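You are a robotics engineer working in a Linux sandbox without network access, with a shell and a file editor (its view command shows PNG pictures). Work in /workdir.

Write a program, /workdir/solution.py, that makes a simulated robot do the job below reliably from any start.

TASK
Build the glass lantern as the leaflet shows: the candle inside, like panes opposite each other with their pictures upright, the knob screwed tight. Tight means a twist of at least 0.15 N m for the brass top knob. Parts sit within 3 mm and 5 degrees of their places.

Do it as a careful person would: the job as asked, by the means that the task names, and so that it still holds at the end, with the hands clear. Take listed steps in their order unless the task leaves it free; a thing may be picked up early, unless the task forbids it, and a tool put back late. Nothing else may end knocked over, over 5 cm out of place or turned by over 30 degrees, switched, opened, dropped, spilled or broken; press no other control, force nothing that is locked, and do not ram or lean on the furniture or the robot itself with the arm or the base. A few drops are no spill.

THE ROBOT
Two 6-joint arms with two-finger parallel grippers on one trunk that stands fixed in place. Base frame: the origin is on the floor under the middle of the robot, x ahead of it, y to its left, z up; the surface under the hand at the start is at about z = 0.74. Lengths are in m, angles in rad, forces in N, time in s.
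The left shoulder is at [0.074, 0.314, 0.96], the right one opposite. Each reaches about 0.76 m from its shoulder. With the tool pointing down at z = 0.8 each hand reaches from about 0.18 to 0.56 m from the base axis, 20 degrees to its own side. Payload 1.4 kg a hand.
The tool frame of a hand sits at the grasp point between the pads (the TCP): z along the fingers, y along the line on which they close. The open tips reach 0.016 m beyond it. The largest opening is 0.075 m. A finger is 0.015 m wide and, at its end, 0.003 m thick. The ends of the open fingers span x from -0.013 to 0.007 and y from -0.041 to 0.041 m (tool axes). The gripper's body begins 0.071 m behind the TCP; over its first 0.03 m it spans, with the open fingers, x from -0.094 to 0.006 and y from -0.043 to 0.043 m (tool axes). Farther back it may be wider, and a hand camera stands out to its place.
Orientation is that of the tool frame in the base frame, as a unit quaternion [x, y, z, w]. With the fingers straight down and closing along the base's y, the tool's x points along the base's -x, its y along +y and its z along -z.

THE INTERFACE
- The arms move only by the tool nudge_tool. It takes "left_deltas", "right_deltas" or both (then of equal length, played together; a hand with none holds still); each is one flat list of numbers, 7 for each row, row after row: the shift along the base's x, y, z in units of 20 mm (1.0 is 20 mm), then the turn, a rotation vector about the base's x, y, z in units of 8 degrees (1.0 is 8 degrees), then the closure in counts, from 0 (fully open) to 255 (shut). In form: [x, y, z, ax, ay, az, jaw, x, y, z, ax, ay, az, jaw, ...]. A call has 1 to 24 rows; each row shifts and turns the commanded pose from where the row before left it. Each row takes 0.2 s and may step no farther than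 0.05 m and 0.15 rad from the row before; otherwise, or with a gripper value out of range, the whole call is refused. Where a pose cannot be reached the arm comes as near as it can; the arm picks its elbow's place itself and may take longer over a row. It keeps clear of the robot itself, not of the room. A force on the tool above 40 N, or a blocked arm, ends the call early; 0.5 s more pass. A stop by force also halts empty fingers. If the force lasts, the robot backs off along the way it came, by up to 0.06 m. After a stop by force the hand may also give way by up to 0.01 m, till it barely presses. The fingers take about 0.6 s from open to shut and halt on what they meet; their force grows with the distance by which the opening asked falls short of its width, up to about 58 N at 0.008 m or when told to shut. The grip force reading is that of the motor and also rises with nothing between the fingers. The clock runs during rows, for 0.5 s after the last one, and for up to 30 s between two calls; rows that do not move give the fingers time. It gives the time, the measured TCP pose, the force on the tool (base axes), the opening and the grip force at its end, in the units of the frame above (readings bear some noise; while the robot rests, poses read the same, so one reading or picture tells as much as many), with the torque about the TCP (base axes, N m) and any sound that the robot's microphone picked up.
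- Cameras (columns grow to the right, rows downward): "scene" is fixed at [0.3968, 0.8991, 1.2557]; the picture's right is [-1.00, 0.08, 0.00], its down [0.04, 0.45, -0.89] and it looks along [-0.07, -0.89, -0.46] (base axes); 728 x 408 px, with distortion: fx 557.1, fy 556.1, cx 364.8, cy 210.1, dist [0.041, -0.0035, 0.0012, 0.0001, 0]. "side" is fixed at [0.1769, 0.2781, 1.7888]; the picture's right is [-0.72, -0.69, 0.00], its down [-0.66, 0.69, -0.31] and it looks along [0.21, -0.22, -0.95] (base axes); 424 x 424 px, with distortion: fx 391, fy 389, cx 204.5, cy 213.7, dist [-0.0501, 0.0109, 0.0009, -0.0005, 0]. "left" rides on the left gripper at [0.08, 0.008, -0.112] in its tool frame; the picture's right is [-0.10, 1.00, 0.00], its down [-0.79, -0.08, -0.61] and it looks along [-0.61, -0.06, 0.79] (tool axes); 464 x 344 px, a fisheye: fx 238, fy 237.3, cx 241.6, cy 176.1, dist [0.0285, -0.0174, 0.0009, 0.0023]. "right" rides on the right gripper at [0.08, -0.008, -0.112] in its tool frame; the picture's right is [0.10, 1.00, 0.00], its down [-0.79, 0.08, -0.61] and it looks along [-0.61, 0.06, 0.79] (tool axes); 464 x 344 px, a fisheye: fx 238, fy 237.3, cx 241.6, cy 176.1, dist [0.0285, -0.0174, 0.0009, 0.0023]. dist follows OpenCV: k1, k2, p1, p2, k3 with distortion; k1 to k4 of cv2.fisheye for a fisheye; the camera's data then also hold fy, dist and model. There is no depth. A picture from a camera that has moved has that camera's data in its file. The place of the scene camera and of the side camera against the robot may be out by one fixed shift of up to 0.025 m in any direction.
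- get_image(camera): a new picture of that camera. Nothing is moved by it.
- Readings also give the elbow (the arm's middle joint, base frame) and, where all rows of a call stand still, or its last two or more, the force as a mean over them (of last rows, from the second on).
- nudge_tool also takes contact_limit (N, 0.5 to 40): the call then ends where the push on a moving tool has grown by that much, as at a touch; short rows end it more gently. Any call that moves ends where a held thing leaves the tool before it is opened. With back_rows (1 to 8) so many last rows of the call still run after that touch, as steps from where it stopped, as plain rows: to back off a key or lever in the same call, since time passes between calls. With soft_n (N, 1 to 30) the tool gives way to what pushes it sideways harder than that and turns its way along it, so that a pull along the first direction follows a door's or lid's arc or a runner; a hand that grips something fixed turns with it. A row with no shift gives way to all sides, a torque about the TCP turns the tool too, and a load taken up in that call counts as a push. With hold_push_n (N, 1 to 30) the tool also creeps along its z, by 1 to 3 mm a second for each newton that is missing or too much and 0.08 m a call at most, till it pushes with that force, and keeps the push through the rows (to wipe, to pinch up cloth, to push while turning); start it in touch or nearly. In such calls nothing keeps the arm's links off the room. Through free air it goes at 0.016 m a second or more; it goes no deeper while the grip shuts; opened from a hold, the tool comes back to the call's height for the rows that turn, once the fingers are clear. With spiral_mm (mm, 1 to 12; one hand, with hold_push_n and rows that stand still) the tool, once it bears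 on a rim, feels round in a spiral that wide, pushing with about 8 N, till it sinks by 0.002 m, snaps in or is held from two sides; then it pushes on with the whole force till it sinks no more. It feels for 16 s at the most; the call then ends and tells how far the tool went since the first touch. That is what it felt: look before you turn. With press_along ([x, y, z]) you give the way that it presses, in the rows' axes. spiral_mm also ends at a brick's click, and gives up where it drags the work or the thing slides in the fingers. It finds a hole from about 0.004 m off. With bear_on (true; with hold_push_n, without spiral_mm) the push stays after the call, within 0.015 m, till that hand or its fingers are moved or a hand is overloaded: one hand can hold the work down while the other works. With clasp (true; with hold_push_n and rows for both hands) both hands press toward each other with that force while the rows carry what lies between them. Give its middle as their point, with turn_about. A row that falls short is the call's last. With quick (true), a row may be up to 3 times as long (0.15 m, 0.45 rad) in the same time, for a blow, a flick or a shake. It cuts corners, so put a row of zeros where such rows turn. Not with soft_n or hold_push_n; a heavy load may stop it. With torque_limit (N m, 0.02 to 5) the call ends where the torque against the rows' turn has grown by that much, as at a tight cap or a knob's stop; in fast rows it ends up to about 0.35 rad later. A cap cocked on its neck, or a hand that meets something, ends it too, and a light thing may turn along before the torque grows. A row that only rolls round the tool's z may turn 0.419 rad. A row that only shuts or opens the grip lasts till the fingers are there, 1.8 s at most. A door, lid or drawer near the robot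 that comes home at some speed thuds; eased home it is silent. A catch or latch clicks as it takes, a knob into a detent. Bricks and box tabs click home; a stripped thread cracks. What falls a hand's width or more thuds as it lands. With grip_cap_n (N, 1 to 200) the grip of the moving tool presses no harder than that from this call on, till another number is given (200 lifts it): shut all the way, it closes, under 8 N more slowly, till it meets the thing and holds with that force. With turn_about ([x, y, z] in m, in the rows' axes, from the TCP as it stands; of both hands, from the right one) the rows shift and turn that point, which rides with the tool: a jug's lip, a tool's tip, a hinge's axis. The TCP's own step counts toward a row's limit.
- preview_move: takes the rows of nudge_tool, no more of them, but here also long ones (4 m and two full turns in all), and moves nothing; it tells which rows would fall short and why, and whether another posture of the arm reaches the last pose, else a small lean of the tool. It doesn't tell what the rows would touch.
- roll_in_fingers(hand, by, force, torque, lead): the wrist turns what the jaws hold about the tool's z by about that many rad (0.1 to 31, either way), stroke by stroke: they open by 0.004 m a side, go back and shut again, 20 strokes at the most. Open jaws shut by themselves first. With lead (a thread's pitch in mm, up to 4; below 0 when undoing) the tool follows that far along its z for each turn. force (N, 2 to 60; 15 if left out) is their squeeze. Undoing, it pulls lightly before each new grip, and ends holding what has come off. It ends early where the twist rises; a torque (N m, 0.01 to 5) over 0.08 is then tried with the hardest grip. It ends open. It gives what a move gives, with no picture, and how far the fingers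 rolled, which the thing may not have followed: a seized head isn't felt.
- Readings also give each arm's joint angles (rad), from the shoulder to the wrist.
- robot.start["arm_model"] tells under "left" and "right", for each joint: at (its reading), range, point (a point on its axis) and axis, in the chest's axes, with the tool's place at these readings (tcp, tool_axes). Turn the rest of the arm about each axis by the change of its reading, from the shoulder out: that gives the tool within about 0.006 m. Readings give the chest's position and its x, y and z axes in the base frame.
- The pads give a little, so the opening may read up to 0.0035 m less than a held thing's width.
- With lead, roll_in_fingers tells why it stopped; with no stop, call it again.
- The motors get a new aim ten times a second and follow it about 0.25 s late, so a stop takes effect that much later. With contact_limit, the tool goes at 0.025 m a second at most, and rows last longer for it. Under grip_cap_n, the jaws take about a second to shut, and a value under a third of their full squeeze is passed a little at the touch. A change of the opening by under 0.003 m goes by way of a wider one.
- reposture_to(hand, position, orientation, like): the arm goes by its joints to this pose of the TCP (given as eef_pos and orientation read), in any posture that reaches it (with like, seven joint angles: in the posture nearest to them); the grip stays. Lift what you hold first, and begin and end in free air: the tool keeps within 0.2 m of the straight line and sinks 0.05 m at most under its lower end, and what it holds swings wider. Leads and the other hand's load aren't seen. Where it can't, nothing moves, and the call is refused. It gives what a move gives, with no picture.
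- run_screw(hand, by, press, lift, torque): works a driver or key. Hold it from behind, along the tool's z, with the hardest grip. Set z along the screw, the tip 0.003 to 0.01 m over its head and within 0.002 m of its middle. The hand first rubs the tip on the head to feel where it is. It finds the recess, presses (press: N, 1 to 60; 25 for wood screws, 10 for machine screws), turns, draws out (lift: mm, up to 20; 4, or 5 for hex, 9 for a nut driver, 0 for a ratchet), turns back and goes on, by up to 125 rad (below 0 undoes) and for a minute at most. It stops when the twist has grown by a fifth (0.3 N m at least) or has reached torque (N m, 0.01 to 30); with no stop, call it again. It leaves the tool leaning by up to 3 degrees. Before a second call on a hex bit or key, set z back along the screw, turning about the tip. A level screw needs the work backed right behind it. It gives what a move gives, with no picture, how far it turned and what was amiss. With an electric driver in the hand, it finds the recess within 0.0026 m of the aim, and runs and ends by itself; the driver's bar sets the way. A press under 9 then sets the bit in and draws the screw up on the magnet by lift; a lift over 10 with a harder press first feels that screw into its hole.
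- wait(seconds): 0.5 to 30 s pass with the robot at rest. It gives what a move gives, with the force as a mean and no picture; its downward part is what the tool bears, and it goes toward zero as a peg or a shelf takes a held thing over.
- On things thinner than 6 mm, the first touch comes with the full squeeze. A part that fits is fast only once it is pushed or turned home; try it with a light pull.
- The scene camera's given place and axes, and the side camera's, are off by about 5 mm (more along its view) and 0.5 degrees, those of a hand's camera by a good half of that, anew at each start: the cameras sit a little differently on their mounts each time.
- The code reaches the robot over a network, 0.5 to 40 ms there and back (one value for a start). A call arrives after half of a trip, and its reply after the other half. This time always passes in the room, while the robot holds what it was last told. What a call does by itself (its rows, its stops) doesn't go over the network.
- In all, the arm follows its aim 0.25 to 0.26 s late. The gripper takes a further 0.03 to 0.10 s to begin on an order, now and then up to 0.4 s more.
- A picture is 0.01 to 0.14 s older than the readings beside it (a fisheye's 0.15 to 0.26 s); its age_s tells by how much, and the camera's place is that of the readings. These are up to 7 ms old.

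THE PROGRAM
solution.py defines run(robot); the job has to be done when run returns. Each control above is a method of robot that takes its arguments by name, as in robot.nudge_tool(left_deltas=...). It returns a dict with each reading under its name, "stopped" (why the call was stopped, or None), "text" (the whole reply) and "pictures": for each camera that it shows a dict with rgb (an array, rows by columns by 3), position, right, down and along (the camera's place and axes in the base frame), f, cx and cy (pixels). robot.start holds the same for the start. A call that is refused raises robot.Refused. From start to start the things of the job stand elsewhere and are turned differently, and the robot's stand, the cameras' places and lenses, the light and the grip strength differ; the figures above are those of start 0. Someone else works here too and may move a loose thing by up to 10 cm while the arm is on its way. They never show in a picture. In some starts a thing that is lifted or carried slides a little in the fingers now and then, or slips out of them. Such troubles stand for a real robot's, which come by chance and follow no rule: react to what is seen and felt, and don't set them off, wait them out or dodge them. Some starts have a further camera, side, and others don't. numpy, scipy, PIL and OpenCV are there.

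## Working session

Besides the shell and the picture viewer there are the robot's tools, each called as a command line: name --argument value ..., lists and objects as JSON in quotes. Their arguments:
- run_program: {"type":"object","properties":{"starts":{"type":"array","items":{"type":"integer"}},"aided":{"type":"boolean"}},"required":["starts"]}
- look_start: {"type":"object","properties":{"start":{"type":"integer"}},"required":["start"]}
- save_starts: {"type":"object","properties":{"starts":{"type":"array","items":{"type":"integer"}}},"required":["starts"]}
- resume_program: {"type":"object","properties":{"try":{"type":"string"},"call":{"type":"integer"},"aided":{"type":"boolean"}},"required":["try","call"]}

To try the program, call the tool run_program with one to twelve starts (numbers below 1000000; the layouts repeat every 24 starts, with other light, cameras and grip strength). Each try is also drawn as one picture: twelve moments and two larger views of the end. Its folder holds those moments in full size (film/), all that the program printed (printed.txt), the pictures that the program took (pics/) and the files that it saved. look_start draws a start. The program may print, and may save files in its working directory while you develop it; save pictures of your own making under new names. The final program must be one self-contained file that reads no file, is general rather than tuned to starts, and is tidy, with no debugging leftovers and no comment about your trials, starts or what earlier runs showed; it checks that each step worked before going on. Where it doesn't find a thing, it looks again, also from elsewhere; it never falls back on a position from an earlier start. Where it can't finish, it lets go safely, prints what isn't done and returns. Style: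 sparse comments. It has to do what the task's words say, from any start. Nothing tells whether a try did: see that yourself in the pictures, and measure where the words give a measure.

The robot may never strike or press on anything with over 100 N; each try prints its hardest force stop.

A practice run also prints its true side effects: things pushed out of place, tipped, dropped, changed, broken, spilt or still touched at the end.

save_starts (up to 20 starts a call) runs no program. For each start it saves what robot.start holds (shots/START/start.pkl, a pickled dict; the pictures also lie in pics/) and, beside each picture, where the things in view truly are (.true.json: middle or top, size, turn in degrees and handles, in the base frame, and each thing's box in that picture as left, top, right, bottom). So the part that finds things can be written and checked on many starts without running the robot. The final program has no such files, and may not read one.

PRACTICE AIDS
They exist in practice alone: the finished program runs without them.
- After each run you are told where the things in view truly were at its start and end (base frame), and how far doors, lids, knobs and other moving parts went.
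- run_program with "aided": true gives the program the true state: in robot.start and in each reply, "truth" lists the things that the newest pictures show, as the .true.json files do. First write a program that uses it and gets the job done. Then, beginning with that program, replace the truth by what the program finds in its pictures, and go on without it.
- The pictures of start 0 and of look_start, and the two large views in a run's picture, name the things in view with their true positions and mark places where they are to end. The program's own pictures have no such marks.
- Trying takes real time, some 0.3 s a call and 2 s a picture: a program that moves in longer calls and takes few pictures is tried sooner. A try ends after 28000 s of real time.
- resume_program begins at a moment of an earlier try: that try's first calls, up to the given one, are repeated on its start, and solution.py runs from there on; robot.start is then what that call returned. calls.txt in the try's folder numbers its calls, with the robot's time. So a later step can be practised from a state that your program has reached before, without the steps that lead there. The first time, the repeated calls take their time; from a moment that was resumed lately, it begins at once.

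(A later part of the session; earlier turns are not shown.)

```bash
cd /workdir; cat src/c_view.py src/b_shape.py
```

```text
# ---------------------------------------------------------------- pictures

# Ranges of hue (degrees), saturation and brightness, as logarithms against the table's colour.
COLOURS = {
    'dark': [((-10, 37), (0.09, 0.5), (-2.6, -0.45)), ((-10, 55), (0.09, 0.7), (-2.6, -1.2))],
    'wood': [((44, 58), (0.33, 0.58), (-1.5, -0.25)), ((42, 58), (0.33, 0.7), (-2.0, -0.9))],
    'board': [((48, 80), (0.19, 0.32), (-0.7, 0.5))],
    'copper': [((29, 50), (0.5, 1.1), (-1.6, 0.4))],
    'brass': [((62, 90), (0.42, 2.0), (-1.8, 0.6))],
    'wax': [((35, 100), (0.035, 0.16), (-0.1, 0.7)), ((48, 100), (0.05, 0.18), (-0.6, 0.7))],
    'orange': [((-20, 47), (0.48, 1.2), (-1.4, 0.1)), ((-50, 45), (0.12, 1.2), (-2.4, -0.9))],
    'green': [((92, 230), (0.12, 1.0), (-1.4, 0.1)), ((75, 260), (0.06, 1.0), (-2.4, -0.8))],
    'table': [((-180, 360), (-1, 0.035), (-0.6, 0.3))],
}


def within(value, limits, soft):
    return np.clip(np.minimum(value - limits[0], limits[1] - value) / soft + 1, 0, 1)


def chroma(rgb):
    level = np.log(cv2.GaussianBlur(rgb.astype(np.float32), (0, 0), 0.7) + 12)
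    return level[..., :2] - level[..., 1:], level[..., 1]


def hidden(points, eye, things, blockers=()):
    """Which points the things, or further (solids, pose, growth) triples, hide from the eye."""
    result, rays = np.zeros(len(points), bool), unit(points - eye)
    for solids, T, grow in list(blockers) + [(thing.shape.solids, thing.pose, 5e-4) for thing in things]:
        back = inv(T)
        for solid in solids:
            towards = apply(T, solid.centre) - eye
            near = ~result & (rays @ towards > np.sqrt(max(0, towards @ towards - (solid.radius + 2 * grow) ** 2)) - 1e-9)
            near |= norm(towards) < solid.radius + 2 * grow
            if near.any():
                result[near] |= solid.hides(apply(back, points[near]), apply(back, eye), grow)
    return result


class View:
    """A hand camera's picture, with the camera's pose in the base frame."""

    def __init__(self, picture, arm):
        self.rgb, self.arm, self.q, self.opening = picture['rgb'], arm, arm.q, arm.opening
        self.focal, self.centre = np.array([picture['f'], picture['fy']]), np.array([picture['cx'], picture['cy']])
        self.dist = np.r_[np.array(picture['dist'])[::-1], 1]
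        self.masks, self.other_hand = {}, hand_solids(arm.other.tool(), arm.other.opening, own=False)
        self.place()

    def place(self, correction=np.eye(4)):
        self.tool = correction @ self.arm.tool(self.q)
        self.pose = self.tool @ twist(self.arm.errors[12:18]) @ self.arm.mount
        self.eye = self.pose[:3, 3]
        self.blockers = hand_solids(self.tool, self.opening, own=True) + self.other_hand

    def light(self):
        return cv2.GaussianBlur(((self.rgb / 128) ** 2.1 * 128).astype(np.float32), (0, 0), 0.6)

    def tones(self):
        cast, level = chroma(self.rgb)
        white = (self.rgb > [249, 249, 220]).all(2)
        cast = (cast - self.arm.tint) * ~white[..., None]
        saturation = norm(cast, axis=2)
        table = level[(saturation < 0.02) & (level > np.log(120))]
        level = level - (np.percentile(table, 65) if len(table) > 2000 else np.log(200))
        clipped = (self.rgb[..., 0] > 249) & (level < cast[..., 1] - 0.03)
        saturation[clipped] = np.maximum(saturation[clipped], 0.22)
        white &= level > 0.08  # overexposed wax
        cast[white], saturation[white] = (0.04, 0.07), 0.08
        return np.degrees(np.arctan2(cast[..., 1], cast[..., 0]) + 1.5) % 360 - np.degrees(1.5), saturation, level

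    def mask(self, colour):
        """How well each pixel fits the colour, from 0 to 1."""
        if colour not in self.masks:
            hue, saturation, level = self.tones
            fits = [within(hue, a, 5) * within(saturation, b, 0.015 + 0.1 * saturation) * within(level, c, 0.2) for a, b, c in COLOURS[colour]]
            self.masks[colour] = mask = np.max(fits, 0).astype(np.float32)
            if colour in ('brass', 'copper', 'orange', 'green'):  # highlights and pictures belong to them
                outlines = cv2.findContours((mask > 0.5).astype(np.uint8), cv2.RETR_EXTERNAL, cv2.CHAIN_APPROX_SIMPLE)[0]
                cv2.drawContours(mask, outlines, -1, 1.0, cv2.FILLED)
        return self.masks[colour]

    def project(self, points):
        p = (points - self.eye) @ self.pose[:3, :3]
        r = np.hypot(p[..., 0], p[..., 1]) + 1e-12
        angle = np.arctan2(r, p[..., 2])
        bent = angle * np.polyval(self.dist, np.minimum(angle ** 2, 2.0))
        return p[..., :2] * (bent / r)[..., None] * self.focal + self.centre

    def sees(self, points, others=()):
        """Which points lie in the picture and are hidden neither by the hand nor by the other things."""
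        size = np.array(self.rgb.shape[1::-1])
        off = self.project(points) - size / 2
        seen = (abs(off) < size / 2 - 4).all(1) & (norm(off, axis=1) < 245)
        seen[seen] = ~hidden(points[seen], self.eye, others, self.blockers)
        return seen

    @staticmethod
    def sample(image, uv, mode=cv2.INTER_LINEAR):
        uv = uv.astype(np.float32)
        return cv2.remap(image, uv[..., 0], uv[..., 1], mode, borderMode=cv2.BORDER_REPLICATE)

    def edge_near(self, uv, normals, reach, colour, outline):
        """Offset along each (outward) normal to the most likely edge, and how much that edge counts."""
        steps = np.arange(-int(reach) - 4, int(reach) + 4.01, 0.5)
        line = uv[:, None] + steps[None, :, None] * normals[:, None]
        along = normals[:, None, ::-1] * [1, -1]
        profile = sum(self.sample(self.light, line + a * along, cv2.INTER_CUBIC) for a in (-1, 0, 1)) / 3
        slope = norm(profile[:, 4:-2] - profile[:, 2:-4], axis=2)
        before, here, after = slope[:, :-2], slope[:, 1:-1], slope[:, 2:]
        offset = steps[4:-4] + 0.25 * (before - after) / np.minimum(before - 2 * here + after, -1e-6)
        strength = here / np.sqrt(profile[:, 4:-4].mean(2).clip(0) + 25)
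        strength = np.minimum(strength, 1.5) * (here > before) * (here >= after) * (strength > 0.25)
        if colour:
            fits = self.sample(self.mask(colour), line)
            inner, outer = np.maximum(fits[:, :-8], fits[:, 2:-6]), fits[:, 8:]
            strength *= (0.15 + 0.85 * inner) * np.where(outline[:, None], 1 - 0.6 * outer, 0.1 + 0.9 * outer)
        best = np.arange(len(uv)), (strength * np.exp(-0.5 * (offset / reach) ** 2)).argmax(1)
        return np.where(strength[best] > 0, offset[best], 0), np.minimum(strength[best], 1)

    def edge_terms(self, shape, T, reach, others, start):
        """Edge offsets in pixels, their weights and their slopes against a twist of T; the others hide it as at its start."""
        eye = apply(inv(T), self.eye)
        points, directions, out = shape.contour(eye)
        plain = shape is CANDLE or shape in PANES and (reach < 2.5 or abs(unit(eye)[1]) < 0.15)  # their rims have no colour of their own
        colour = None if plain else shape.colour
        seen = self.sees(apply(T, points)) & (out.any(1) | (reach < 4) | plain)
        seen[seen] = ~hidden(apply(start, points[seen]), self.eye, others)
        points, directions, out = points[seen], directions[seen], out[seen]
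        if len(points) < 12:
            return np.zeros(0), np.zeros(0), np.zeros((0, 6))
        uv = self.project(apply(T, points))
        slopes = np.stack([self.project(apply(T, points + 1e-5 * axis)) - uv for axis in np.eye(3)], 2) / 1e-5
        normals = unit(np.einsum('nij,nj->ni', slopes, directions)[:, ::-1] * [1, -1])
        slopes = np.einsum('ni,nij->nj', normals, slopes)
        sign = np.where((slopes * out).sum(1) < 0, -1, 1)[:, None]
        found = self.edge_near(uv, normals * sign, reach, colour, out.any(1))
        return *found, sign * np.c_[slopes, np.cross(points, slopes)]

    def fill(self, shape, T, shifts, others=()):
        """For each shift of the shape: how well its colour fills it and stops at its outline, and how much of it shows."""
        eye = apply(inv(T), self.eye)
        skin, (points, _, out) = shape.surface(eye, T[2, :3]), shape.contour(eye)
        halo = (points + out * 3 * norm(eye) / self.focal[0])[out.any(1)]
        if len(skin) < 8 or not len(halo):
            return np.zeros((2, len(shifts)))
        parts = []
        for points in (skin[::len(skin) // 50 + 1], halo[::len(halo) // 40 + 1]):
            points = apply(T, points) + shifts[:, None]
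            seen = self.sees(points.reshape(-1, 3), others).reshape(points.shape[:2])
            fits = self.sample(self.mask(shape.colour), self.project(points))
            parts += [(fits * seen).sum(1) / (seen.sum(1) + 1e-6), seen.mean(1)]
        return parts[0] - 0.7 * parts[2], np.minimum(parts[1], parts[3])


def table_tint(views):
    """The table's colour cast in one camera: the commonest nearly grey cast on the table's plane."""
    spots, casts = np.array(list(itertools.product(np.arange(0.3, 0.62, 0.01), np.arange(-0.6, 0.6, 0.01), [TABLE]))), []
    for view in views:
        u, v = view.project(spots[view.sees(spots)]).astype(int).T
        casts.append(chroma(view.rgb)[0][v, u][(view.rgb[v, u].max(1) < 250) & (view.rgb[v, u].min(1) > 90)])
    casts, tint = np.vstack(casts), np.array([-0.02, 0.05])
    for width in (0.08, 0.05, 0.03, 0.02):
        tint = np.median(np.vstack([tint, casts[norm(casts - tint, axis=1) < width]]), 0)
    return tint


FIXED = (1e-7,) * 6


class Link:
    """An unknown pose, held to its start within the given spread."""

    def __init__(self, start, spread=FIXED, seed=None):
        self.start, self.spread, self.pose = start, np.array(spread), start if seed is None else seed


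def adjust(sights, reach):
    """Fits links to edges. A sight is a view, a shape, the links whose product is its pose, and what may hide it.

    Gives each sight's match and count of edge points, and the information gained on the links."""
    links = list(dict.fromkeys(link for sight in sights for link in sight[2]))
    prior = np.diag(np.concatenate([link.spread for link in links]) ** -2)
    for width in [w for w in (12, 8, 6, 5, 4, 4, 2.5, 2, 1.5, 1, 1) if w <= reach]:
        terms = []
        for k, (view, shape, factors, others) in enumerate(sights):
            T, start = (functools.reduce(np.matmul, poses) for poses in zip(*[(link.pose, link.start) for link in factors]))
            offset, strength, slopes = view.edge_terms(shape, T, width, others, start)
            J, tail = np.zeros((len(offset), len(links), 6)), np.eye(4)
            for link in factors[::-1]:
                J[:, links.index(link)], tail = slopes @ adjoint(inv(tail)), link.pose @ tail
            weight = strength * min(1, 80 / (strength.sum() + 1e-9)) / 0.4 ** 2
            terms.append((offset, strength, weight, J.reshape(len(offset), len(prior)), np.full(len(offset), k)))
        offset, strength, weight, J, owner = map(np.concatenate, zip(*terms))
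        away, step = np.concatenate([untwist(inv(link.start) @ link.pose) for link in links]), np.zeros(len(prior))
        for _ in range(3):
            trust = weight / (1 + ((offset - J @ step) / (0.45 * width)) ** 2)
            info = J.T @ (J * trust[:, None])
            step = np.linalg.solve(info + prior, J.T @ (trust * offset) - prior @ away)
        for link, part in zip(links, step.reshape(-1, 6)):
            link.pose = link.pose @ twist(part)
    hits = np.minimum(2.5 * strength, 1) * np.exp(-0.5 * ((offset - J @ step) / 0.7) ** 2)
    counts = np.bincount(owner, minlength=len(sights))
    return np.bincount(owner, hits, len(sights)) / np.maximum(counts, 1), counts, info


class Fit:
    """One shape's pose fitted to the edges in some views."""

    def __init__(self, views, shape, start, spread, reach=4, others=(), seed=None):
        link = Link(start, spread, seed)
        matches, counts, self.info = adjust([(view, shape, [link], others) for view in views], reach)
        self.pose, self.count, self.match = link.pose, counts.sum(), matches @ counts / max(counts.sum(), 1)


# ---------------------------------------------------------------- shapes

class Shape:
    """Edges, skin and convex bodies of a part, with z along its upright axis."""

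    def __init__(self, colour, folds):
        self.colour, self.folds = colour, folds
        self.edges, self.skin = np.zeros((0, 13)), np.zeros((0, 6))
        self.solids, self.cones, self.wells = [], [], []

    def line(self, a, b, face, other=None, step=0.004, sharp=True):
        """An edge between two faces; one that is not sharp shows only as an outline."""
        a, b = np.array(a, float), np.array(b, float)
        count = max(2, round(norm(b - a) / step))
        trim = min(0.0015 / norm(b - a), 0.25)
        rest = np.r_[unit(b - a), face, face if other is None else other, sharp]
        self.edges = np.vstack([self.edges] + [np.r_[a + t * (b - a), rest] for t in np.linspace(trim, 1 - trim, count)])

    def box(self, lo, hi, step=0.004, drawn=True):
        lo, hi = np.array(lo, float), np.array(hi, float)
        self.solids.append(Solid(corners(lo, hi)))
        axes = np.eye(3)
        for i, j, k in ((0, 1, 2), (1, 2, 0), (2, 0, 1)):
            across = [np.linspace(lo[n], hi[n], 2 * max(2, int((hi[n] - lo[n]) / 0.008)) + 1)[1::2] for n in (j, k)]
            for side, level in ((-1, lo[i]), (1, hi[i])):
                points = [np.r_[level * axes[i] + u * axes[j] + v * axes[k], side * axes[i]] for u, v in itertools.product(*across)]
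                self.skin = np.vstack([self.skin, points])
            for a, b in itertools.product((-1, 1), repeat=2) if drawn else ():
                p = (hi if a > 0 else lo) * axes[j] + (hi if b > 0 else lo) * axes[k]
                self.line(p + lo * axes[i], p + hi * axes[i], a * axes[j], b * axes[k], step)

    def opening(self, x, y, z, a, b):
        rim = [(x - a, y - b, z), (x + a, y - b, z), (x + a, y + b, z), (x - a, y + b, z)]
        for i in range(4):
            self.line(rim[i - 1], rim[i], Z, step=0.003)

    def ring(self, r, z, below=(0, 1), above=(0, 1), sharp=True):
        count = int(np.clip(2 * np.pi * r / 0.003, 12, 48))
        rows = [np.r_[R @ [r, 0, z], R @ Y, R @ [below[0], 0, below[1]], R @ [above[0], 0, above[1]], sharp]
                for R in map(rz, np.arange(count) * 2 * np.pi / count)]
        self.edges = np.vstack([self.edges, rows])

    def well(self, r, floor, top):
        self.ring(r, top)
        self.wells.append((top, np.array([np.r_[S[:3, :3] @ [r, 0, floor], S[:3, 1], 0, 0, 0] for S in turns(48)])))

    def lathe(self, profile, sharp):
        """A convex turned body from (radius, height) pairs; sharp lists the pairs that are creases."""
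        profile = np.array(profile, float)
        along = unit(np.diff(profile, axis=0))
        faces = np.vstack([[0, -1], along[:, ::-1] * [1, -1], [0, 1]])
        spokes = [rz(a) for a in np.arange(16) * np.pi / 8]
        self.solids.append(Solid([R @ [r, 0, z] for r, z in profile for R in spokes]))
        for i, (r, z) in enumerate(profile):
            self.ring(r, z, faces[i], faces[i + 1], i in sharp)
        self.cones += [(a, b, n) for a, b, n in zip(profile, profile[1:], faces[1:]) if norm(b - a) > 0.004]
        closed = np.vstack([[0, profile[0, 1]], profile, [0, profile[-1, 1]]])
        for a, b, n in zip(closed, closed[1:], faces):
            count = max(1, round(norm(b - a) / 0.007))
            for r, z in a + np.outer(np.arange(count) + 0.5, b - a) / count:
                self.skin = np.vstack([self.skin] + [np.r_[R @ [r, 0, z], R @ [n[0], 0, n[1]]] for R in spokes])

    def unhidden(self, points, eye):
        return ~np.any([solid.hides(points, eye, -3e-4) for solid in self.solids] + [np.zeros(len(points))], axis=0)

    def contour(self, eye):
        """Points and directions of the edges that show from the eye, and the way out of the shape at its outline."""
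        sight = unit(eye - self.edges[:, :3])
        facing = np.c_[(sight * self.edges[:, 6:9]).sum(1), (sight * self.edges[:, 9:12]).sum(1)]
        outline = facing.min(1) < 0.03
        rows = np.c_[self.edges[:, :6], (self.edges[:, 6:9] + self.edges[:, 9:12]) * outline[:, None]]
        rows = [rows[(facing.max(1) > 0.03) & ((self.edges[:, 12] > 0) | outline)]]
        for a, b, n in self.cones:
            cosine = (n[0] * a[0] - n[1] * (eye[2] - a[1])) / (n[0] * np.hypot(*eye[:2]) + 1e-12)
            for side in (-1, 1) if abs(cosine) < 0.97 else ():
                R = rz(np.arctan2(eye[1], eye[0]) + side * np.arccos(cosine))
                start, span = R @ [a[0], 0, a[1]], R @ [b[0] - a[0], 0, b[1] - a[1]]
                count = round(norm(span) / 0.0025)
                rows += [np.r_[start + span * (k + 0.5) / count, unit(span), R @ [n[0], 0, n[1]]] for k in range(count)]
        rows = np.vstack(rows)
        rows = [rows[self.unhidden(rows[:, :3], eye)]]
        for top, floor in self.wells if eye[2] > 0.05 else ():
            passing = floor[:, :2] + (eye[:2] - floor[:, :2]) * (top - floor[0, 2]) / (eye[2] - floor[0, 2])
            rows.append(floor[norm(passing, axis=1) < floor[0, 0] - 0.001])
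        points, directions, faces = np.hsplit(np.vstack(rows), 3)
        out = unit(np.cross(directions, eye - points))
        out *= np.sign((out * faces).sum(1))[:, None]
        return points, directions, out * self.unhidden(2 * (points + 0.002 * out) - eye, eye)[:, None]

    def surface(self, eye, upward):
        """Points that show the part's own colour; the flanks of wax take that of their surroundings."""
        facing = (unit(eye - self.skin[:, :3]) * self.skin[:, 3:]).sum(1)
        points = self.skin[(facing > 0.45) & (self.skin[:, 3:] @ upward > 0.5) if self.colour == 'wax' else facing > 0.3, :3]
        points = points[::len(points) // 250 + 1]
        return points[self.unhidden(points, eye)]

    def hull(self):
        return np.vstack([solid.points for solid in self.solids])

    def rind(self):
        return np.vstack([solid.rind(0.008) for solid in self.solids])

    def bounds(self):
        return self.hull.min(0), self.hull.max(0)

    @property
    def middle(self):
        return np.mean(self.bounds, 0)


def plinth_shape():
    shape = Shape('dark', 4)
    shape.box((-0.07, -0.07, 0.0016), (0.07, 0.07, 0.026))
    shape.well(0.0268, 0.014, 0.026)
    for x, y in itertools.product((-0.05, 0.05), repeat=2):
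        shape.opening(x, y, 0.026, 0.0068, 0.0068)
    return shape


def roof_shape():
    shape = Shape('dark', 4)
    shape.box((-0.067, -0.067, 0.0009), (0.067, 0.067, 0.012))
    shape.box((-0.0199, -0.0199, 0.012), (0.0199, 0.0199, 0.032), step=0.003)
    shape.box((-0.003, -0.003, 0.032), (0.003, 0.003, 0.058), drawn=False)
    for x, y in itertools.product((-0.05, 0.05), repeat=2):
        shape.opening(x, y, 0.012, 0.0068, 0.0068)
    for side in (-0.0312, 0.0312):
        shape.opening(side, 0, 0.012, 0.0032, 0.0146)
        shape.opening(0, side, 0.012, 0.0146, 0.0032)
    return shape


def post_shape():
    shape = Shape('wood', 4)
    half, groove, tenon = 0.0089, 0.0023, 0.0057
    shape.box((-half, -half, 0), (half, half, 0.12), drawn=False)
    for R in map(rz, np.arange(4) * np.pi / 2):
        shape.line(R @ [half, half, 0], R @ [half, half, 0.12], R @ X, R @ Y, step=0.006)
        for side in (-1, 1):
            shape.line(R @ [half, side * groove, 0], R @ [half, side * groove, 0.12], R @ X, step=0.006)
            for z, end in ((0, -Z), (0.12, Z)):
                shape.line(R @ [half, side * groove, z], R @ [half, side * half, z], R @ X, end, step=0.002)
        for z, end in ((-0.0107, -Z), (0.1307, Z)):
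            shape.line(R @ [tenon, -0.005, z], R @ [tenon, 0.005, z], R @ X, end, step=0.002, sharp=False)
    shape.box((-tenon, -tenon, -0.0107), (tenon, tenon, 0.1307), drawn=False)
    return shape


def slab_shape(colour, x, y, foot, top, step):
    shape = Shape(colour, 2)
    shape.box((-x, -y, foot), (x, y, top), step)
    return shape


def round_shape(colour, *pieces):
    shape = Shape(colour, 24)
    for profile, sharp in pieces:
        shape.lathe(profile, sharp)
    return shape


PLINTH, ROOF, POST = plinth_shape(), roof_shape(), post_shape()
RACK, BOARD = (slab_shape('board', 0.135, 0.12, 0.001, top, 0.006) for top in (0.018, 0.012))
PANES = [slab_shape(colour, 0.044, 0.0015, 0, 0.118, 0.004) for colour in ('orange', 'green')]
CANDLE = round_shape('wax', ([(0.0202, 0), (0.0202, 0.0365)], [0, 1]))
KNOB = round_shape('brass', ([(0.0098, 0), (0.0098, 0.0145)], [0]), ([(0.014, 0.0145), (0.014, 0.024), (0.011, 0.0275)], [0]))
COWL = round_shape('copper', ([(0.0279, 0), (0.0279, 0.0098), (0.008, 0.016)], [0, 1]))
COWL.ring(0.0035, 0.016)
CUP = round_shape('brass', ([(0.026, 0), (0.026, 0.024)], [1]))
CUP.edges = CUP.edges[CUP.edges[:, 2] > 0]  # the mirroring wall hides its foot
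CUP.well(0.0228, 0.0035, 0.024)
```

```bash
cd /workdir; cat src/a_geom.py; cat dev/trace.py; cat dev/lg.sh dev/sm.sh dev/ed.py
```

```text
"""Builds the glass lantern: cup, candle, posts, panes, roof, cowl and knob."""
import collections
import contextlib
import functools
import itertools

import cv2
import numpy as np
from scipy.spatial import ConvexHull
from scipy.spatial.transform import Rotation

# ---------------------------------------------------------------- geometry

X, Y, Z = np.eye(3)
DOWN = np.diag([-1.0, 1.0, -1.0])
TABLE = 0.74
rad = np.radians
norm = np.linalg.norm


class Trouble(Exception):
    """A step that did not work out."""


def rx(a):
    c, s = np.cos(a), np.sin(a)
    return np.array([[1, 0, 0], [0, c, -s], [0, s, c]])


def ry(a):
    c, s = np.cos(a), np.sin(a)
    return np.array([[c, 0, s], [0, 1, 0], [-s, 0, c]])


def rz(a):
    c, s = np.cos(a), np.sin(a)
    return np.array([[c, -s, 0], [s, c, 0], [0, 0, 1]])


def rot(v):
    return cv2.Rodrigues(np.array(v, float))[0]


def rotvec(R):
    return Rotation.from_matrix(R).as_rotvec()


def skew(v):
    return np.array([[0, -v[2], v[1]], [v[2], 0, -v[0]], [-v[1], v[0], 0]])


def unit(v):
    return v / (norm(v, axis=-1, keepdims=True) + 1e-12)


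def pose(R=np.eye(3), p=0):
    T = np.eye(4)
    T[:3, :3], T[:3, 3] = R, p
    return T


def shift(*p):
    return pose(p=p)


def inv(T):
    return pose(T[:3, :3].T, -T[:3, :3].T @ T[:3, 3])


def apply(T, points):
    return points @ T[:3, :3].T + T[:3, 3]


def twist(x):
    return pose(rot(x[3:]), x[:3])


def untwist(T):
    return np.r_[T[:3, 3], rotvec(T[:3, :3])]


def adjoint(T):
    A = np.zeros((6, 6))
    A[:3, :3] = A[3:, 3:] = T[:3, :3]
    A[:3, 3:] = skew(T[:3, 3]) @ T[:3, :3]
    return A


def blend(A, B, t):
    turn = rotvec(B[:3, :3] @ A[:3, :3].T)
    return pose(rot(t * turn) @ A[:3, :3], A[:3, 3] + t * (B[:3, 3] - A[:3, 3]))


def lean(T):
    return np.arccos(np.clip(T[2, 2], -1, 1))


def heading(T):
    return np.arctan2(T[1, 0] - T[0, 1], T[0, 0] + T[1, 1])


def levelled(T):
    return pose(rz(heading(T)), T[:3, 3])


def turns(count):
    return [pose(rz(2 * np.pi * k / count)) for k in range(count)]


def aligned(T, other, folds):
    """T, turned by its own symmetry so that it points most nearly like the other pose."""
    angle, step = heading(inv(T) @ other), 2 * np.pi / folds
    return T @ pose(rz(angle if folds > 4 else step * round(angle / step)))


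def corners(lo, hi):
    return np.array(list(itertools.product(*zip(lo, hi))), float)


class Solid:
    """A convex body, kept as its bounding planes."""

    def __init__(self, points):
        self.points = np.array(points, float)
        planes = np.unique(ConvexHull(self.points).equations.round(6), axis=0)
        self.normals, self.offsets = planes[:, :3], planes[:, 3]
        self.centre = self.points.mean(0)
        self.radius = norm(self.points - self.centre, axis=1).max()

    def distance(self, points):
        return (points @ self.normals.T + self.offsets).max(1)

    def rind(self, step):
        """Points on the edges and faces, about one step apart."""
        rows = [self.points]
        for a, b, c in self.points[ConvexHull(self.points).simplices]:
            n = int(2 * max(norm(a - b), norm(b - c), norm(c - a)) / step) + 1
            rows += [a + (b - a) * i / n + np.outer(np.arange(n + 1 - i), c - a) / n for i in range(n + 1)]
        rows = np.vstack(rows)
        return rows[np.unique(np.round(rows / step), axis=0, return_index=True)[1]]

    def hides(self, points, eye, grow):
        start = points @ self.normals.T + self.offsets - grow
        end = self.normals @ eye + self.offsets - grow
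        t = start / (start - end + 1e-12)
        enter = np.where(start > end, t, 0).max(1).clip(0)
        leave = np.where(start < end, t, 1).min(1).clip(None, 1)
        return enter < leave


# ---------------------------------------------------------------- kinematics

UPPER, FORE, FORE_ANGLE = 0.264, np.hypot(0.245, 0.06), np.arctan2(0.06, 0.245)
WRIST = np.array([0.044, 0, 0.1663])
LOWEST = np.array([-1.5, -1.2, 0.3, -1.536, 0.4, -2.059])
HIGHEST = np.array([1.5, 1.7, 2.9, 1.536, 2.74, 2.059])


def chain(side, q):
    """Joint points, joint axes and tool pose; side is 1 for the left arm, -1 for the right."""
    R = rz(-side * q[0])
    base = np.array([0.06, 0.3 * side, 0.96])
    shoulder = base + 0.02 * R[:, 0]
    elbow = shoulder + R @ ry(q[1]) @ [0, 0, UPPER]
    pitch = elbow + R @ ry(q[1] + q[2] - np.pi / 2) @ [0.245, 0, 0.06]
    P = R @ ry(q[1] + q[2] + q[3] - np.pi)
    wrist = pitch - 0.074 * P[:, 2]
    Q = P @ rx(side * (q[4] - np.pi / 2))
    tool = Q @ rz(side * q[5]) @ DOWN
    axes = np.array([-side * Z, R[:, 1], R[:, 1], R[:, 1], side * P[:, 0], side * Q[:, 2]])
    return np.array([base, shoulder, elbow, pitch, wrist, wrist]), axes, pose(tool, wrist + tool @ WRIST)


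def joints_for(side, T):
    """Joint angles for a tool pose; out of reach, the elbow comes out nearly straight."""
    R = T[:3, :3]
    w = T[:3, 3] - R @ WRIST - [0.06, 0.3 * side, 0.96]
    yaw = np.arctan2(w[1], w[0])
    M = rz(-yaw) @ R @ DOWN
    phi = np.arctan2(M[0, 2], M[2, 2])
    r, z = np.hypot(w[0], w[1]) - 0.02 + 0.074 * np.sin(phi), w[2] + 0.074 * np.cos(phi)
    span = np.hypot(r, z)
    bend = np.arccos(min(0.993, max(-1, (span ** 2 - UPPER ** 2 - FORE ** 2) / (2 * UPPER * FORE))))
    lift = np.arctan2(r, z) - np.arctan2(FORE * np.sin(bend), UPPER + FORE * np.cos(bend))
    return np.array([-side * yaw, lift, bend + FORE_ANGLE, phi + np.pi - lift - bend - FORE_ANGLE,
                     np.pi / 2 - side * np.arcsin(min(1, max(-1, M[1, 2]))), side * np.arctan2(M[1, 0], M[1, 1])])


def leeway(q):
    """How far the joints keep from their limits and the elbow from being stretched."""
    return min((q - LOWEST).min(), (HIGHEST - q).min(), q[2] - 0.5)


def sag_torques(side, q):
    points, axes, tool = chain(side, q)
    places = np.array([points[1:3].mean(0), points[2:4].mean(0), points[4], apply(tool, np.array([-0.04, 0, -0.11]))])
    carried = np.array([[0, 0, 0, 0], [1.4, 1, 0.5, 1], [0, 1, 0.5, 1], [0, 0, 0.5, 1], [0, 0, 0, 1], [0, 0, 0, 1]])
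    lever = carried @ places - carried.sum(1)[:, None] * points
    return 9.81 * (axes[:, 1] * lever[:, 0] - axes[:, 0] * lever[:, 1])


# ================= dev only
import pickle,sys,os,time,glob,traceback,json
np.set_printoptions(precision=1,suppress=True,linewidth=220)
SHAPES={'plinth':PLINTH,'roof':ROOF,'post':POST,'rack':RACK,'board':BOARD,'pane0':PANES[0],'pane1':PANES[1],'cup':CUP,'candle':CANDLE,'cowl':COWL,'knob':KNOB}
TRUE={'lantern plinth':'plinth','lantern roof':'roof','pane board':'rack','roof board':'board','grooved post':'post','starfish pane':'pane','sand dollar pane':'pane','brass candle cup':'cup','stub candle':'candle','copper cowl':'cowl','brass top knob':'knob'}
CLASSES={c.__name__:c for c in(Thing,Arm,Calibration,View,Builder,Shape,Solid,Fit)}
def shape_name(s): return next((k for k,v in SHAPES.items() if v is s),None)
def _plan(*a): return Plan(*a)
def _new(n): return object.__new__(CLASSES[n])
class Pk(pickle.Pickler):
    def persistent_id(s,o):
        if isinstance(o,Rec): return 'robot'
        if isinstance(o,Shape) and shape_name(o): return 'S'+shape_name(o)
        if o is _new: return 'new'
        if o is _plan: return 'plan'
    def reducer_override(s,o):
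        if type(o).__name__=='Plan': return _plan,tuple(o)
        if type(o).__name__ in CLASSES:
            d=o.__dict__
            if isinstance(o,View): d={k:v for k,v in d.items() if k in('arm','q','opening','call')}
            return _new,(type(o).__name__,),d
        return NotImplemented
def restore(f,robot):
    u=pickle.Unpickler(open(f,'rb'));u.persistent_load=lambda i:robot if i=='robot' else _new if i=='new' else _plan if i=='plan' else SHAPES[i[1:]];return u.load()
class Rec:
    def __init__(s,robot): s._r=robot;s.start=robot.start;s.Refused=robot.Refused;s.n=0;s.last=robot.start;s.truth=[];s.moves=[]
    def __getattr__(s,n):
        f=getattr(s._r,n)
        def g(**k):
            r=f(**k);s.n+=1
            if n=='get_image': s.truth=r.get('truth') or []
            else:
                s.last=r;s.moves.append((s.n,n,k,{a:b for a,b in r.items() if a not in('pictures','truth')}))
                if r.get('stopped') or n!='nudge_tool' or any(w in r['text'] for w in('reach','sound','heard','click','thud')): log('  !!',n,r.get('stopped'),'|',' '.join(l for l in r['text'].split('\n') if not l.startswith(('left_','right_','chest','clock')))[:420])
            return r
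        return g
R=None;LOG=None;VIEWS=[];DRAWN=[]
def log(*a): print('%d'%R.n,*a,file=LOG,flush=True)
def err(t):
    c=[x for x in R.truth if TRUE.get(x['name'])==t.name]
    if not c: return ''
    m=apply(t.pose,np.array([0,0,{'plinth':.013,'roof':.029,'candle':.0185}.get(t.name,t.shape.middle[2])]));x=min(c,key=lambda x:norm(m-x['centre']))
    return 'err%s t%.0f/%d'%(nums((m-x['centre'])*1e3),np.degrees(lean(t.pose)),x['tilt'])
def nums(x): return '['+' '.join('%.1f'%v for v in x)+']'
def mm(T): x=untwist(T);return nums(x[:3]*1e3)+nums(np.degrees(x[3:]))
def terr(t):
    c=[x for x in R.truth if TRUE.get(x['name'])==t.name]
    if not c: return None,0
    m=apply(t.pose,np.array([0,0,{'plinth':.013,'roof':.029,'candle':.0185}.get(t.name,t.shape.middle[2])]));x=min(c,key=lambda x:norm(m-x['centre']));return (m-x['centre'])*1e3,x['tilt']
def rel(t):
    (a,k),(b,_)=terr(t),terr(B.plinth)
    return '' if a is None or b is None else 'rel%s t%d'%(nums((a-b)@(B.plinth.pose@SEAT)[:3,:3]),k)
def wrap(cls,name,after):
    f=getattr(cls,name,None)
    if f is None: return
    def g(s,*a,**k):
        t=time.process_time();r=f(s,*a,**k);after(s,r,time.process_time()-t,*a,**k);return r
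    setattr(cls,name,g)
def drawn(v,t,T=None): DRAWN.append((v.call,shape_name(t.shape),inv(v.tool)@(t.pose if T is None else T)))
def w_look(s,v,dt):
    v.call=R.n;VIEWS.append(dict(call=R.n,side=s.side,q=v.q,opening=v.opening,errors=s.errors,mount=s.mount,tint=s.tint,truth=R.truth,held=s.held and s.held.name,grip=s.grip,tool=v.tool,other_hand=[x[1:] for x in v.other_hand],things=[(t.name,shape_name(t.shape),t.pose) for t in B.things+B.boards],pic=dict(f=v.focal[0],fy=v.focal[1],cx=v.centre[0],cy=v.centre[1],dist=v.dist[:-1][::-1])))
wrap(Arm,'look',w_look)
_search=search
def search(*a,**k):
    global LASTFIT
    LASTFIT=_search(*a,**k);return LASTFIT
def w_resight(s,r,dt,t,views,*a,**k): views and drawn(views[-1],t,LASTFIT.pose);log('  resight',t.name,r,'m%.2f f%.2f n%d'%(LASTFIT.match,LASTFIT.fill,LASTFIT.count),err(t),'%.1fs'%dt)
wrap(Builder,'resight',w_resight)
def w_held(s,f,dt,arm,vs,*a,**k):
    t=arm.held;[drawn(v,t) for v in vs];g='m%d n%d g'%(f.match*100,f.count)+mm(inv(arm.grip)@pose(DOWN))
    if SEAT is None: log('  held',t.name,g,'op%.1f'%(arm.opening*1e3),err(t))
    else: log('  work',WORK,'off'+mm(inv(s.target(t,SEAT))@t.pose),rel(t),g)
wrap(Builder,'sight_held',w_held)
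_work=Builder.sight_work
def sight_work(s,views,*a,**k):
    global WORK
    try: return _work(s,views,*a,**k)
    finally:
        sights,M,C=s.debug;del s.debug
        for v,sh,links,_ in sights: DRAWN.append((v.call,shape_name(sh),inv(v.tool)@functools.reduce(np.matmul,[l.pose for l in links[2*(v is not views[0]):]])))
        WORK=' | '.join(' '.join('%d'%(m*100) if c>15 else '-' for m,c in zip(*x)) for x in zip(M,C))
        if SEAT is None or s.plinth.lost: log('  work',WORK,err(s.plinth))
Builder.sight_work=sight_work
SEAT=None;_insert=Builder.insert
def insert(s,arm,seat,*a,**k):
    global SEAT
    SEAT=seat;log(' insert',arm.held.name)
    try: r=_insert(s,arm,seat,*a,**k)
    finally: SEAT=None
    log(' inserted',arm.held and mm(inv(s.plinth.pose@seat)@arm.held.pose),'F',arm.force);SEAT=None;return r
Builder.insert=insert
def w_slide(s,r,dt,T,*a,**k):
    if SEAT is not None and s.held is not None and a and a[0]<.0045: log('    slide',mm(inv(B.plinth.pose@SEAT)@s.held.pose),'aim z %.1f'%((inv(B.plinth.pose@SEAT)@T@s.grip)[2,3]*1e3),'F',s.force)
wrap(Arm,'slide',w_slide)
_pick=Builder.pick
def pick(s,t,p): log(' pick',t.name,'%s cost %.2f pitch %.0f lean %s'%(p.arm.name,p.cost,np.degrees(np.arctan2(-p.grasp[0,2],-p.grasp[2,2])),p.lean));return _pick(s,t,p)
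Builder.pick=pick
def w_misfit(s,r,dt,t,seat,views):
    for v in views: drawn(v,t,LASTF.pose)
    log('  misfit',t.name,'m%.2f n%d'%(LASTF.match,LASTF.count),mm(inv(s.target(t,seat))@LASTF.pose),'true',truerel(t,seat))
wrap(Builder,'misfit',w_misfit)
wrap(Builder,'caught',lambda s,r,dt,a:log('  caught',r))
def w_Fit(s,*a,**k):
    global LASTF
    LASTF=s
wrap(Fit,'__init__',w_Fit)
wrap(Builder,'locate',lambda s,r,dt,t,v:log('  locate',t.name,r,len(v),err(t),'%.1fs'%dt))
wrap(Builder,'set_down',lambda s,r,dt,a,g:log('  set down at',nums(g[:3,3]*1e3)))
def truerel(t,seat):
    c=[x for x in R.truth if TRUE.get(x['name'])==t.name];p=[x for x in R.truth if x['name']=='lantern plinth']
    if not c or not p: return ''
    m=apply(seat,np.array([0,0,{'roof':.029,'candle':.0185}.get(t.name,t.shape.middle[2])-.013]));m=B.plinth.pose[:3,:3]@m+p[0]['centre'];x=min(c,key=lambda x:norm(m-x['centre']));return nums((x['centre']-m)*1e3)+' t%d'%x['tilt']
def w_follow(s,r,dt,path,loaded=False,**k):
    if 'torque_limit' in k or k.get('rest')==3: log('    turn',r,len(path),'T %.2f'%s.torque[2])
wrap(Arm,'follow',w_follow)
_follow=Arm.follow
def follow(s,path,loaded=False,**k):
    q0,d0=s.q,s.drag;r=_follow(s,path,loaded,**k);FOLLOW.append((R.n,s.side,loaded,len(path),q0,d0,s.goal,s.aim,s.drag,s.q,s.force,bool(s.held)));return r
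FOLLOW=[];Arm.follow=follow
wrap(Builder,'route',lambda s,r,dt,*a:(len(r)>1 or dt>1) and log('  route',len(r),'%.1fs'%dt))
wrap(Builder,'sites',lambda s,r,dt,*a,**k:log(' sites',len(r),[('%.2f %.2f %.3f'%x[:3],[t.name for t in x[3]],mm(x[-1])) for x in r[:1]],'%.1fs'%dt))
def patch(B):
    import copy
    B.left.other,B.right.other=B.right,B.left
    for t in B.things+B.boards+B.fixtures: t.__dict__.setdefault('play',np.eye(4));t.__dict__.setdefault('lost',False)
    for a in B.arms:
        a.__dict__.setdefault('sag',a.__dict__.get('bias'));a.__dict__.setdefault('drag',np.zeros(6));a.__dict__.setdefault('goal',a.q);a.__dict__.setdefault('swept',True);a.__dict__.setdefault('plan',None);a.__dict__.setdefault('engaged',False);a.__dict__.setdefault('sighted',None)
        if not hasattr(a,'lens'): a.lens=pickle.load(open('/workdir/runs/006_start32/log.pkl','rb'))[0][2]['pictures'][a.name]
def run(robot):
    global R,LOG,B
    cv2.setNumThreads(1);R=Rec(robot);LOG=open('log.txt','w');cfg=json.load(open('/workdir/dev/cfg.json'));first=0
    key=lambda r:np.r_[r['left_joint angles'],r['right_joint angles']]
    if robot.start['clock']>0:
        I=[pickle.load(open(f,'rb')) for f in glob.glob('/workdir/dev/states/*.idx')];i=min(I,key=lambda i:norm(i['key']-key(robot.start))+abs(i['clock']-robot.start['clock'])*1e-4)
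        B=restore(i['file'],R);patch(B);R.n=i['call'];first=i['step'];log('RESUMED',i['file'],norm(i['key']-key(robot.start)))
    else: B=Builder(R)
    k=-1
    def attempt(s,step):
        nonlocal k
        k=s.surveyed+s.placed+sum(t.done for t in s.things)
        if k>=cfg['until']: raise StopIteration
        t0=time.process_time();_attempt(s,step);k=s.surveyed+s.placed+sum(t.done for t in s.things)-1;f=os.path.abspath('state%d.pkl'%(k+1))
        Pk(open(f,'wb')).dump(B);call=R.moves[-1][0]
        pickle.dump(dict(file=f,key=key(R.last),clock=R.last['clock'],call=call,step=k+1),open('/workdir/dev/states/%s_%d.idx'%(os.path.basename(os.getcwd()),k+1),'wb'))
        log('STEP',k,'done; resume at call',call,'clock %.0f cpu %.0f'%(R.last['clock'],time.process_time()-t0))
        if k==0: log(*[t.name+' '+err(t)+' LOST'*t.lost+';' for t in B.things if t.name not in('post','pane')])
    _attempt=Builder.attempt;Builder.attempt=attempt
    try:
        if robot.start['clock']>0 and not hasattr(B,'placed'):
            B.surveyed,B.placed=True,first>1;B.sides=B.choose_sides()
            for t in B.things: t.done=t.seat is not None;t.arm=None
        r=B.build();B.withdraw();print('FAILED %d %s'%(k,r) if r else 'ended');log('END',r)
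    except Exception as e:
        log(traceback.format_exc()[-900:]);print('FAILED',k,repr(e));Pk(open('statefail.pkl','wb')).dump(B)
    finally: pickle.dump((VIEWS,DRAWN,R.moves),open('trace.pkl','wb'));pickle.dump(FOLLOW,open('follow.pkl','wb'))
_print=print
def print(*a,**k):
    _print(*a,**k)
    if not k and LOG is not None and LOG is not sys.stdout and str(a[0]).startswith('Trying'): log('TROUBLE',*a)
#!/bin/bash
# usage: lg.sh RUN [grep -v pattern]
cat /workdir/runs/$1*/log.txt | grep -v -E "route |${2:-NOTHING}" | cut -c1-${W:-190}
#!/bin/bash
# usage: sm.sh first last : summary of runs
for d in /workdir/runs/*; do n=$(basename $d | cut -c1-3); if [ $((10#$n)) -ge $1 ] && [ $((10#$n)) -le ${2:-999} ]; then
echo "== $(basename $d) $(grep STEP $d/log.txt | awk '{printf "%s:%s ",$3,$8}')"; grep -E "TROUBLE|!!|Error|END [^N]" $d/log.txt | grep -v "torque grew" | sed 's/TROUBLE Trying again://; s/nudge_tool //' | cut -c1-${W:-130} | head -${N:-14}; fi; done
def sub(p,*pairs):
    p='/workdir/'+p;s=open(p).read()
    for a,b in pairs:
        assert s.count(a)==1,(p,a,s.count(a));s=s.replace(a,b)
    open(p,'w').write(s)
def between(p,a,b,new):
    p='/workdir/'+p;s=open(p).read();i=s.index(a);j=s.index(b,i+1) if b else len(s);open(p,'w').write(s[:i]+new+s[j:])
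```

```bash
cd /workdir; cat dev/fake.py; cat dev/tr.py; cat dev/posts.py
```

```text
# offline planning check from saved survey states: python dev/fake.py RUN_DIR...
import sys,pickle,os,numpy as np
os.makedirs('/tmp/fake',exist_ok=True);os.chdir('/tmp/fake')
exec(open('/workdir/solution.py').read())
def surveyed(d):
    global R,LOG,B
    LOG=open('/dev/null','w')
    if d.isdigit():
        f=f'/workdir/dev/sv_{d}';os.makedirs(f,exist_ok=True)
        if not os.path.exists(f+'/state1.pkl'):
            L=pickle.load(open(glob.glob(f'/workdir/runs/00[67]_start{d}/log.pkl')[0],'rb'));P=[];last=None
            for n,k,r in L:
                if n=='get_image': P.append((last,r))
                else: last=r
            class F:
                start=L[0][2];Refused=Exception
                def get_image(s,camera): l,r=P.pop(0);B.left.read(l);B.right.read(l);return r
            R=Rec(F());B=Builder(R);B.travel=lambda *a:None;B.inspect=lambda t:True;B.survey();del B.travel,B.inspect;Pk(open(f+'/state1.pkl','wb')).dump(B)
        d=f
    R=Rec(type('F',(),dict(start={},Refused=KeyError))());B=restore(d+'/state1.pkl',R);patch(B)
    for a in B.arms: a.q=a.aim=a.solve(spot(a,*PARKED))
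    exec(os.environ.get('X',''),globals())
    return B
def dry(B):
    o=[]
    def pick(t,p): o.append('%s:%s%.0f%s/%.1f'%(t.name[:4],p.arm.name[0],np.degrees(np.arctan2(-p.grasp[0,2],-p.grasp[2,2]))+.01,'' if not p.lean else 'L%d'%p.lean,p.cost));B.cur=t;return True
    def sd(arm,g): B.cur.pose=g;o.append('->%.2f,%.2f'%tuple(g[:2,3])+(',%.0f'%(np.degrees(heading(g))%90))*(B.cur is B.plinth))
    def fit(t,seat):
        try: p=B.bring(t,seat)
        except Trouble as e: o.append('!!'+str(e));p=None
        if p and t.name in WATCHED:
            a=p.arm;a.held,a.grip,q0=t,inv(p.grasp),a.q;t.pose=up(HOLDS[t.name].entry+HOVER)@p.end;a.q=a.solve(t.pose@p.grasp);got=[]
            def tr(arm,T,alone=True): s=apply(inv(t.pose),(T@arm.mount)[:3,3]);got.append('w%.0f/%.0f'%(np.degrees(np.arctan2(abs(s[0]),abs(s[1]))),100*norm(s[:2])))
            B.travel=tr
            try: B.watch(a,aligned(seat,inv(B.plinth.pose)@p.end,t.shape.folds))
            except Trouble as e: got.append('!!nowatch')
            o.extend(got);a.held,a.q=None,q0
        t.seat=seat;t.pose=B.plinth.pose@seat;t.done=True
        if t is B.knob and p:
            ok=[leeway(p.arm.solve(p.end@pose(rz(a))@p.grasp))>.06 for a in np.arange(-30,31)*.1];o.append('span%.1f'%(.1*sum(len(list(itertools.takewhile(bool,x))) for x in(ok[30:],ok[29::-1]))))
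    B.pick,B.set_down,B.look_at,B.fit_in=pick,sd,lambda *a:[],fit
    B.surveyed,B.placed=True,False
    for t in B.things: t.done=False
    for k,(n,step) in enumerate(B.agenda()):
        try: step()
        except Trouble as e: o.append('!!'+str(e));break
    return o
if 'fake' in sys.argv[0]:
  for d in sys.argv[1:]:
    B=surveyed(d);t0=time.time();o=dry(B);print(d[-2:],*o,'%.0fs'%(time.time()-t0))
# python dev/tr.py RUN out cols zoom box call...   overlays of fits on a run's pictures
import sys,types
exec(open('/workdir/dev/lib.py').read())
SH={'plinth':PLINTH,'roof':ROOF,'post':POST,'rack':RACK,'board':BOARD,'pane0':PANES[0],'pane1':PANES[1],'cup':CUP,'candle':CANDLE,'cowl':COWL,'knob':KNOB}
class Trace:
    def __init__(s,run):
        s.dir=glob.glob(f'/workdir/runs/{run}*')[0];V,s.drawn,s.moves=pickle.load(open(s.dir+'/trace.pkl','rb'));s.V={v['call']:v for v in V}
        F=[f for f in sorted(glob.glob(s.dir+'/pics/*.png')) if not f.split('/')[-1].startswith('000_')];s.files=dict(zip(sorted(s.V),F[-len(V):]))
    def view(s,c):
        d=s.V[c];a=object.__new__(Arm);a.side=d['side'];a.set_errors(d['errors']);a.mount,a.tint,a.q,a.opening=d['mount'],d['tint'],d['q'],d['opening'];a.grip=d['grip'];a.other=types.SimpleNamespace(tool=lambda:d['other_hand'][2][0] if 'other_hand' in d else shift(9,9,9),opening=norm((d['other_hand'][0][0]-d['other_hand'][1][0])[:3,3]) if 'other_hand' in d else 0)
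        v=View(dict(d['pic'],rgb=cv2.imread(s.files[c])[...,::-1].copy()),a);v.things=[Thing(n,SH[k],T) for n,k,T in d['things']];v.truth=d['truth'];v.held=d['held'];v.call=c
        v.fits=[(SH[k],v.tool@T) for cc,k,T in s.drawn if cc==c];return v
if sys.argv[0].endswith('tr.py'):
    t=Trace(sys.argv[1]);z=float(sys.argv[4]);box=int(sys.argv[5]);ims=[];C=[(0,255,0),(255,0,255),(255,255,0),(0,0,255)]
    for c in sys.argv[6:]:
        v=t.view(int(c.rstrip('rc')));ims.append(draw(v,[] if c[-1]=='r' else [(sh,T,C[i%4],[x for x in v.things if norm(x.middle-apply(T,sh.middle))>.012 and x.name!='board']) for i,(sh,T) in enumerate(v.fits)],z,box))
    mont(ims,int(sys.argv[3]),'/workdir/v/'+sys.argv[2]+'.png',1,sys.argv[6:])
# python dev/posts.py RUN first last : true offsets of the seated posts/panes/roof against the plinth
import sys,pickle,glob,numpy as np
d=glob.glob(f'/workdir/runs/{sys.argv[1]}*')[0]
V,drawn,moves=pickle.load(open(d+'/trace.pkl','rb'))
a,b=int(sys.argv[2]),int(sys.argv[3]);last=None
if len(sys.argv)>4: print([ {k:v for k,v in x.items() if k!='box'} for x in V[-1]['truth'] if 'post' in x['name']][:1])
for v in V:
    if not a<=v['call']<=b: continue
    p=[x for x in v['truth'] if x['name']=='lantern plinth']
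    if not p: continue
    P=[t for t in v['things'] if t[0]=='plinth'][0][2];R=P[:3,:3];o=[]
    for x in v['truth']:
        r=(np.array(x['centre'])-p[0]['centre'])@R*1e3
        if abs(r[:2]).max()<75 and x['name']=='grooved post' and r[2]<90:
            k=int((np.arctan2(r[1],r[0])%(2*np.pi))//(np.pi/2));o.append('%d[%.1f %.1f %.1f]t%d'%(k,*(r-[50*np.sign(r[0]),50*np.sign(r[1]),73]),x['tilt']))
    s=' '.join(sorted(o))
    if s!=last: print(v['call'],v['held'],s)
    last=s
```

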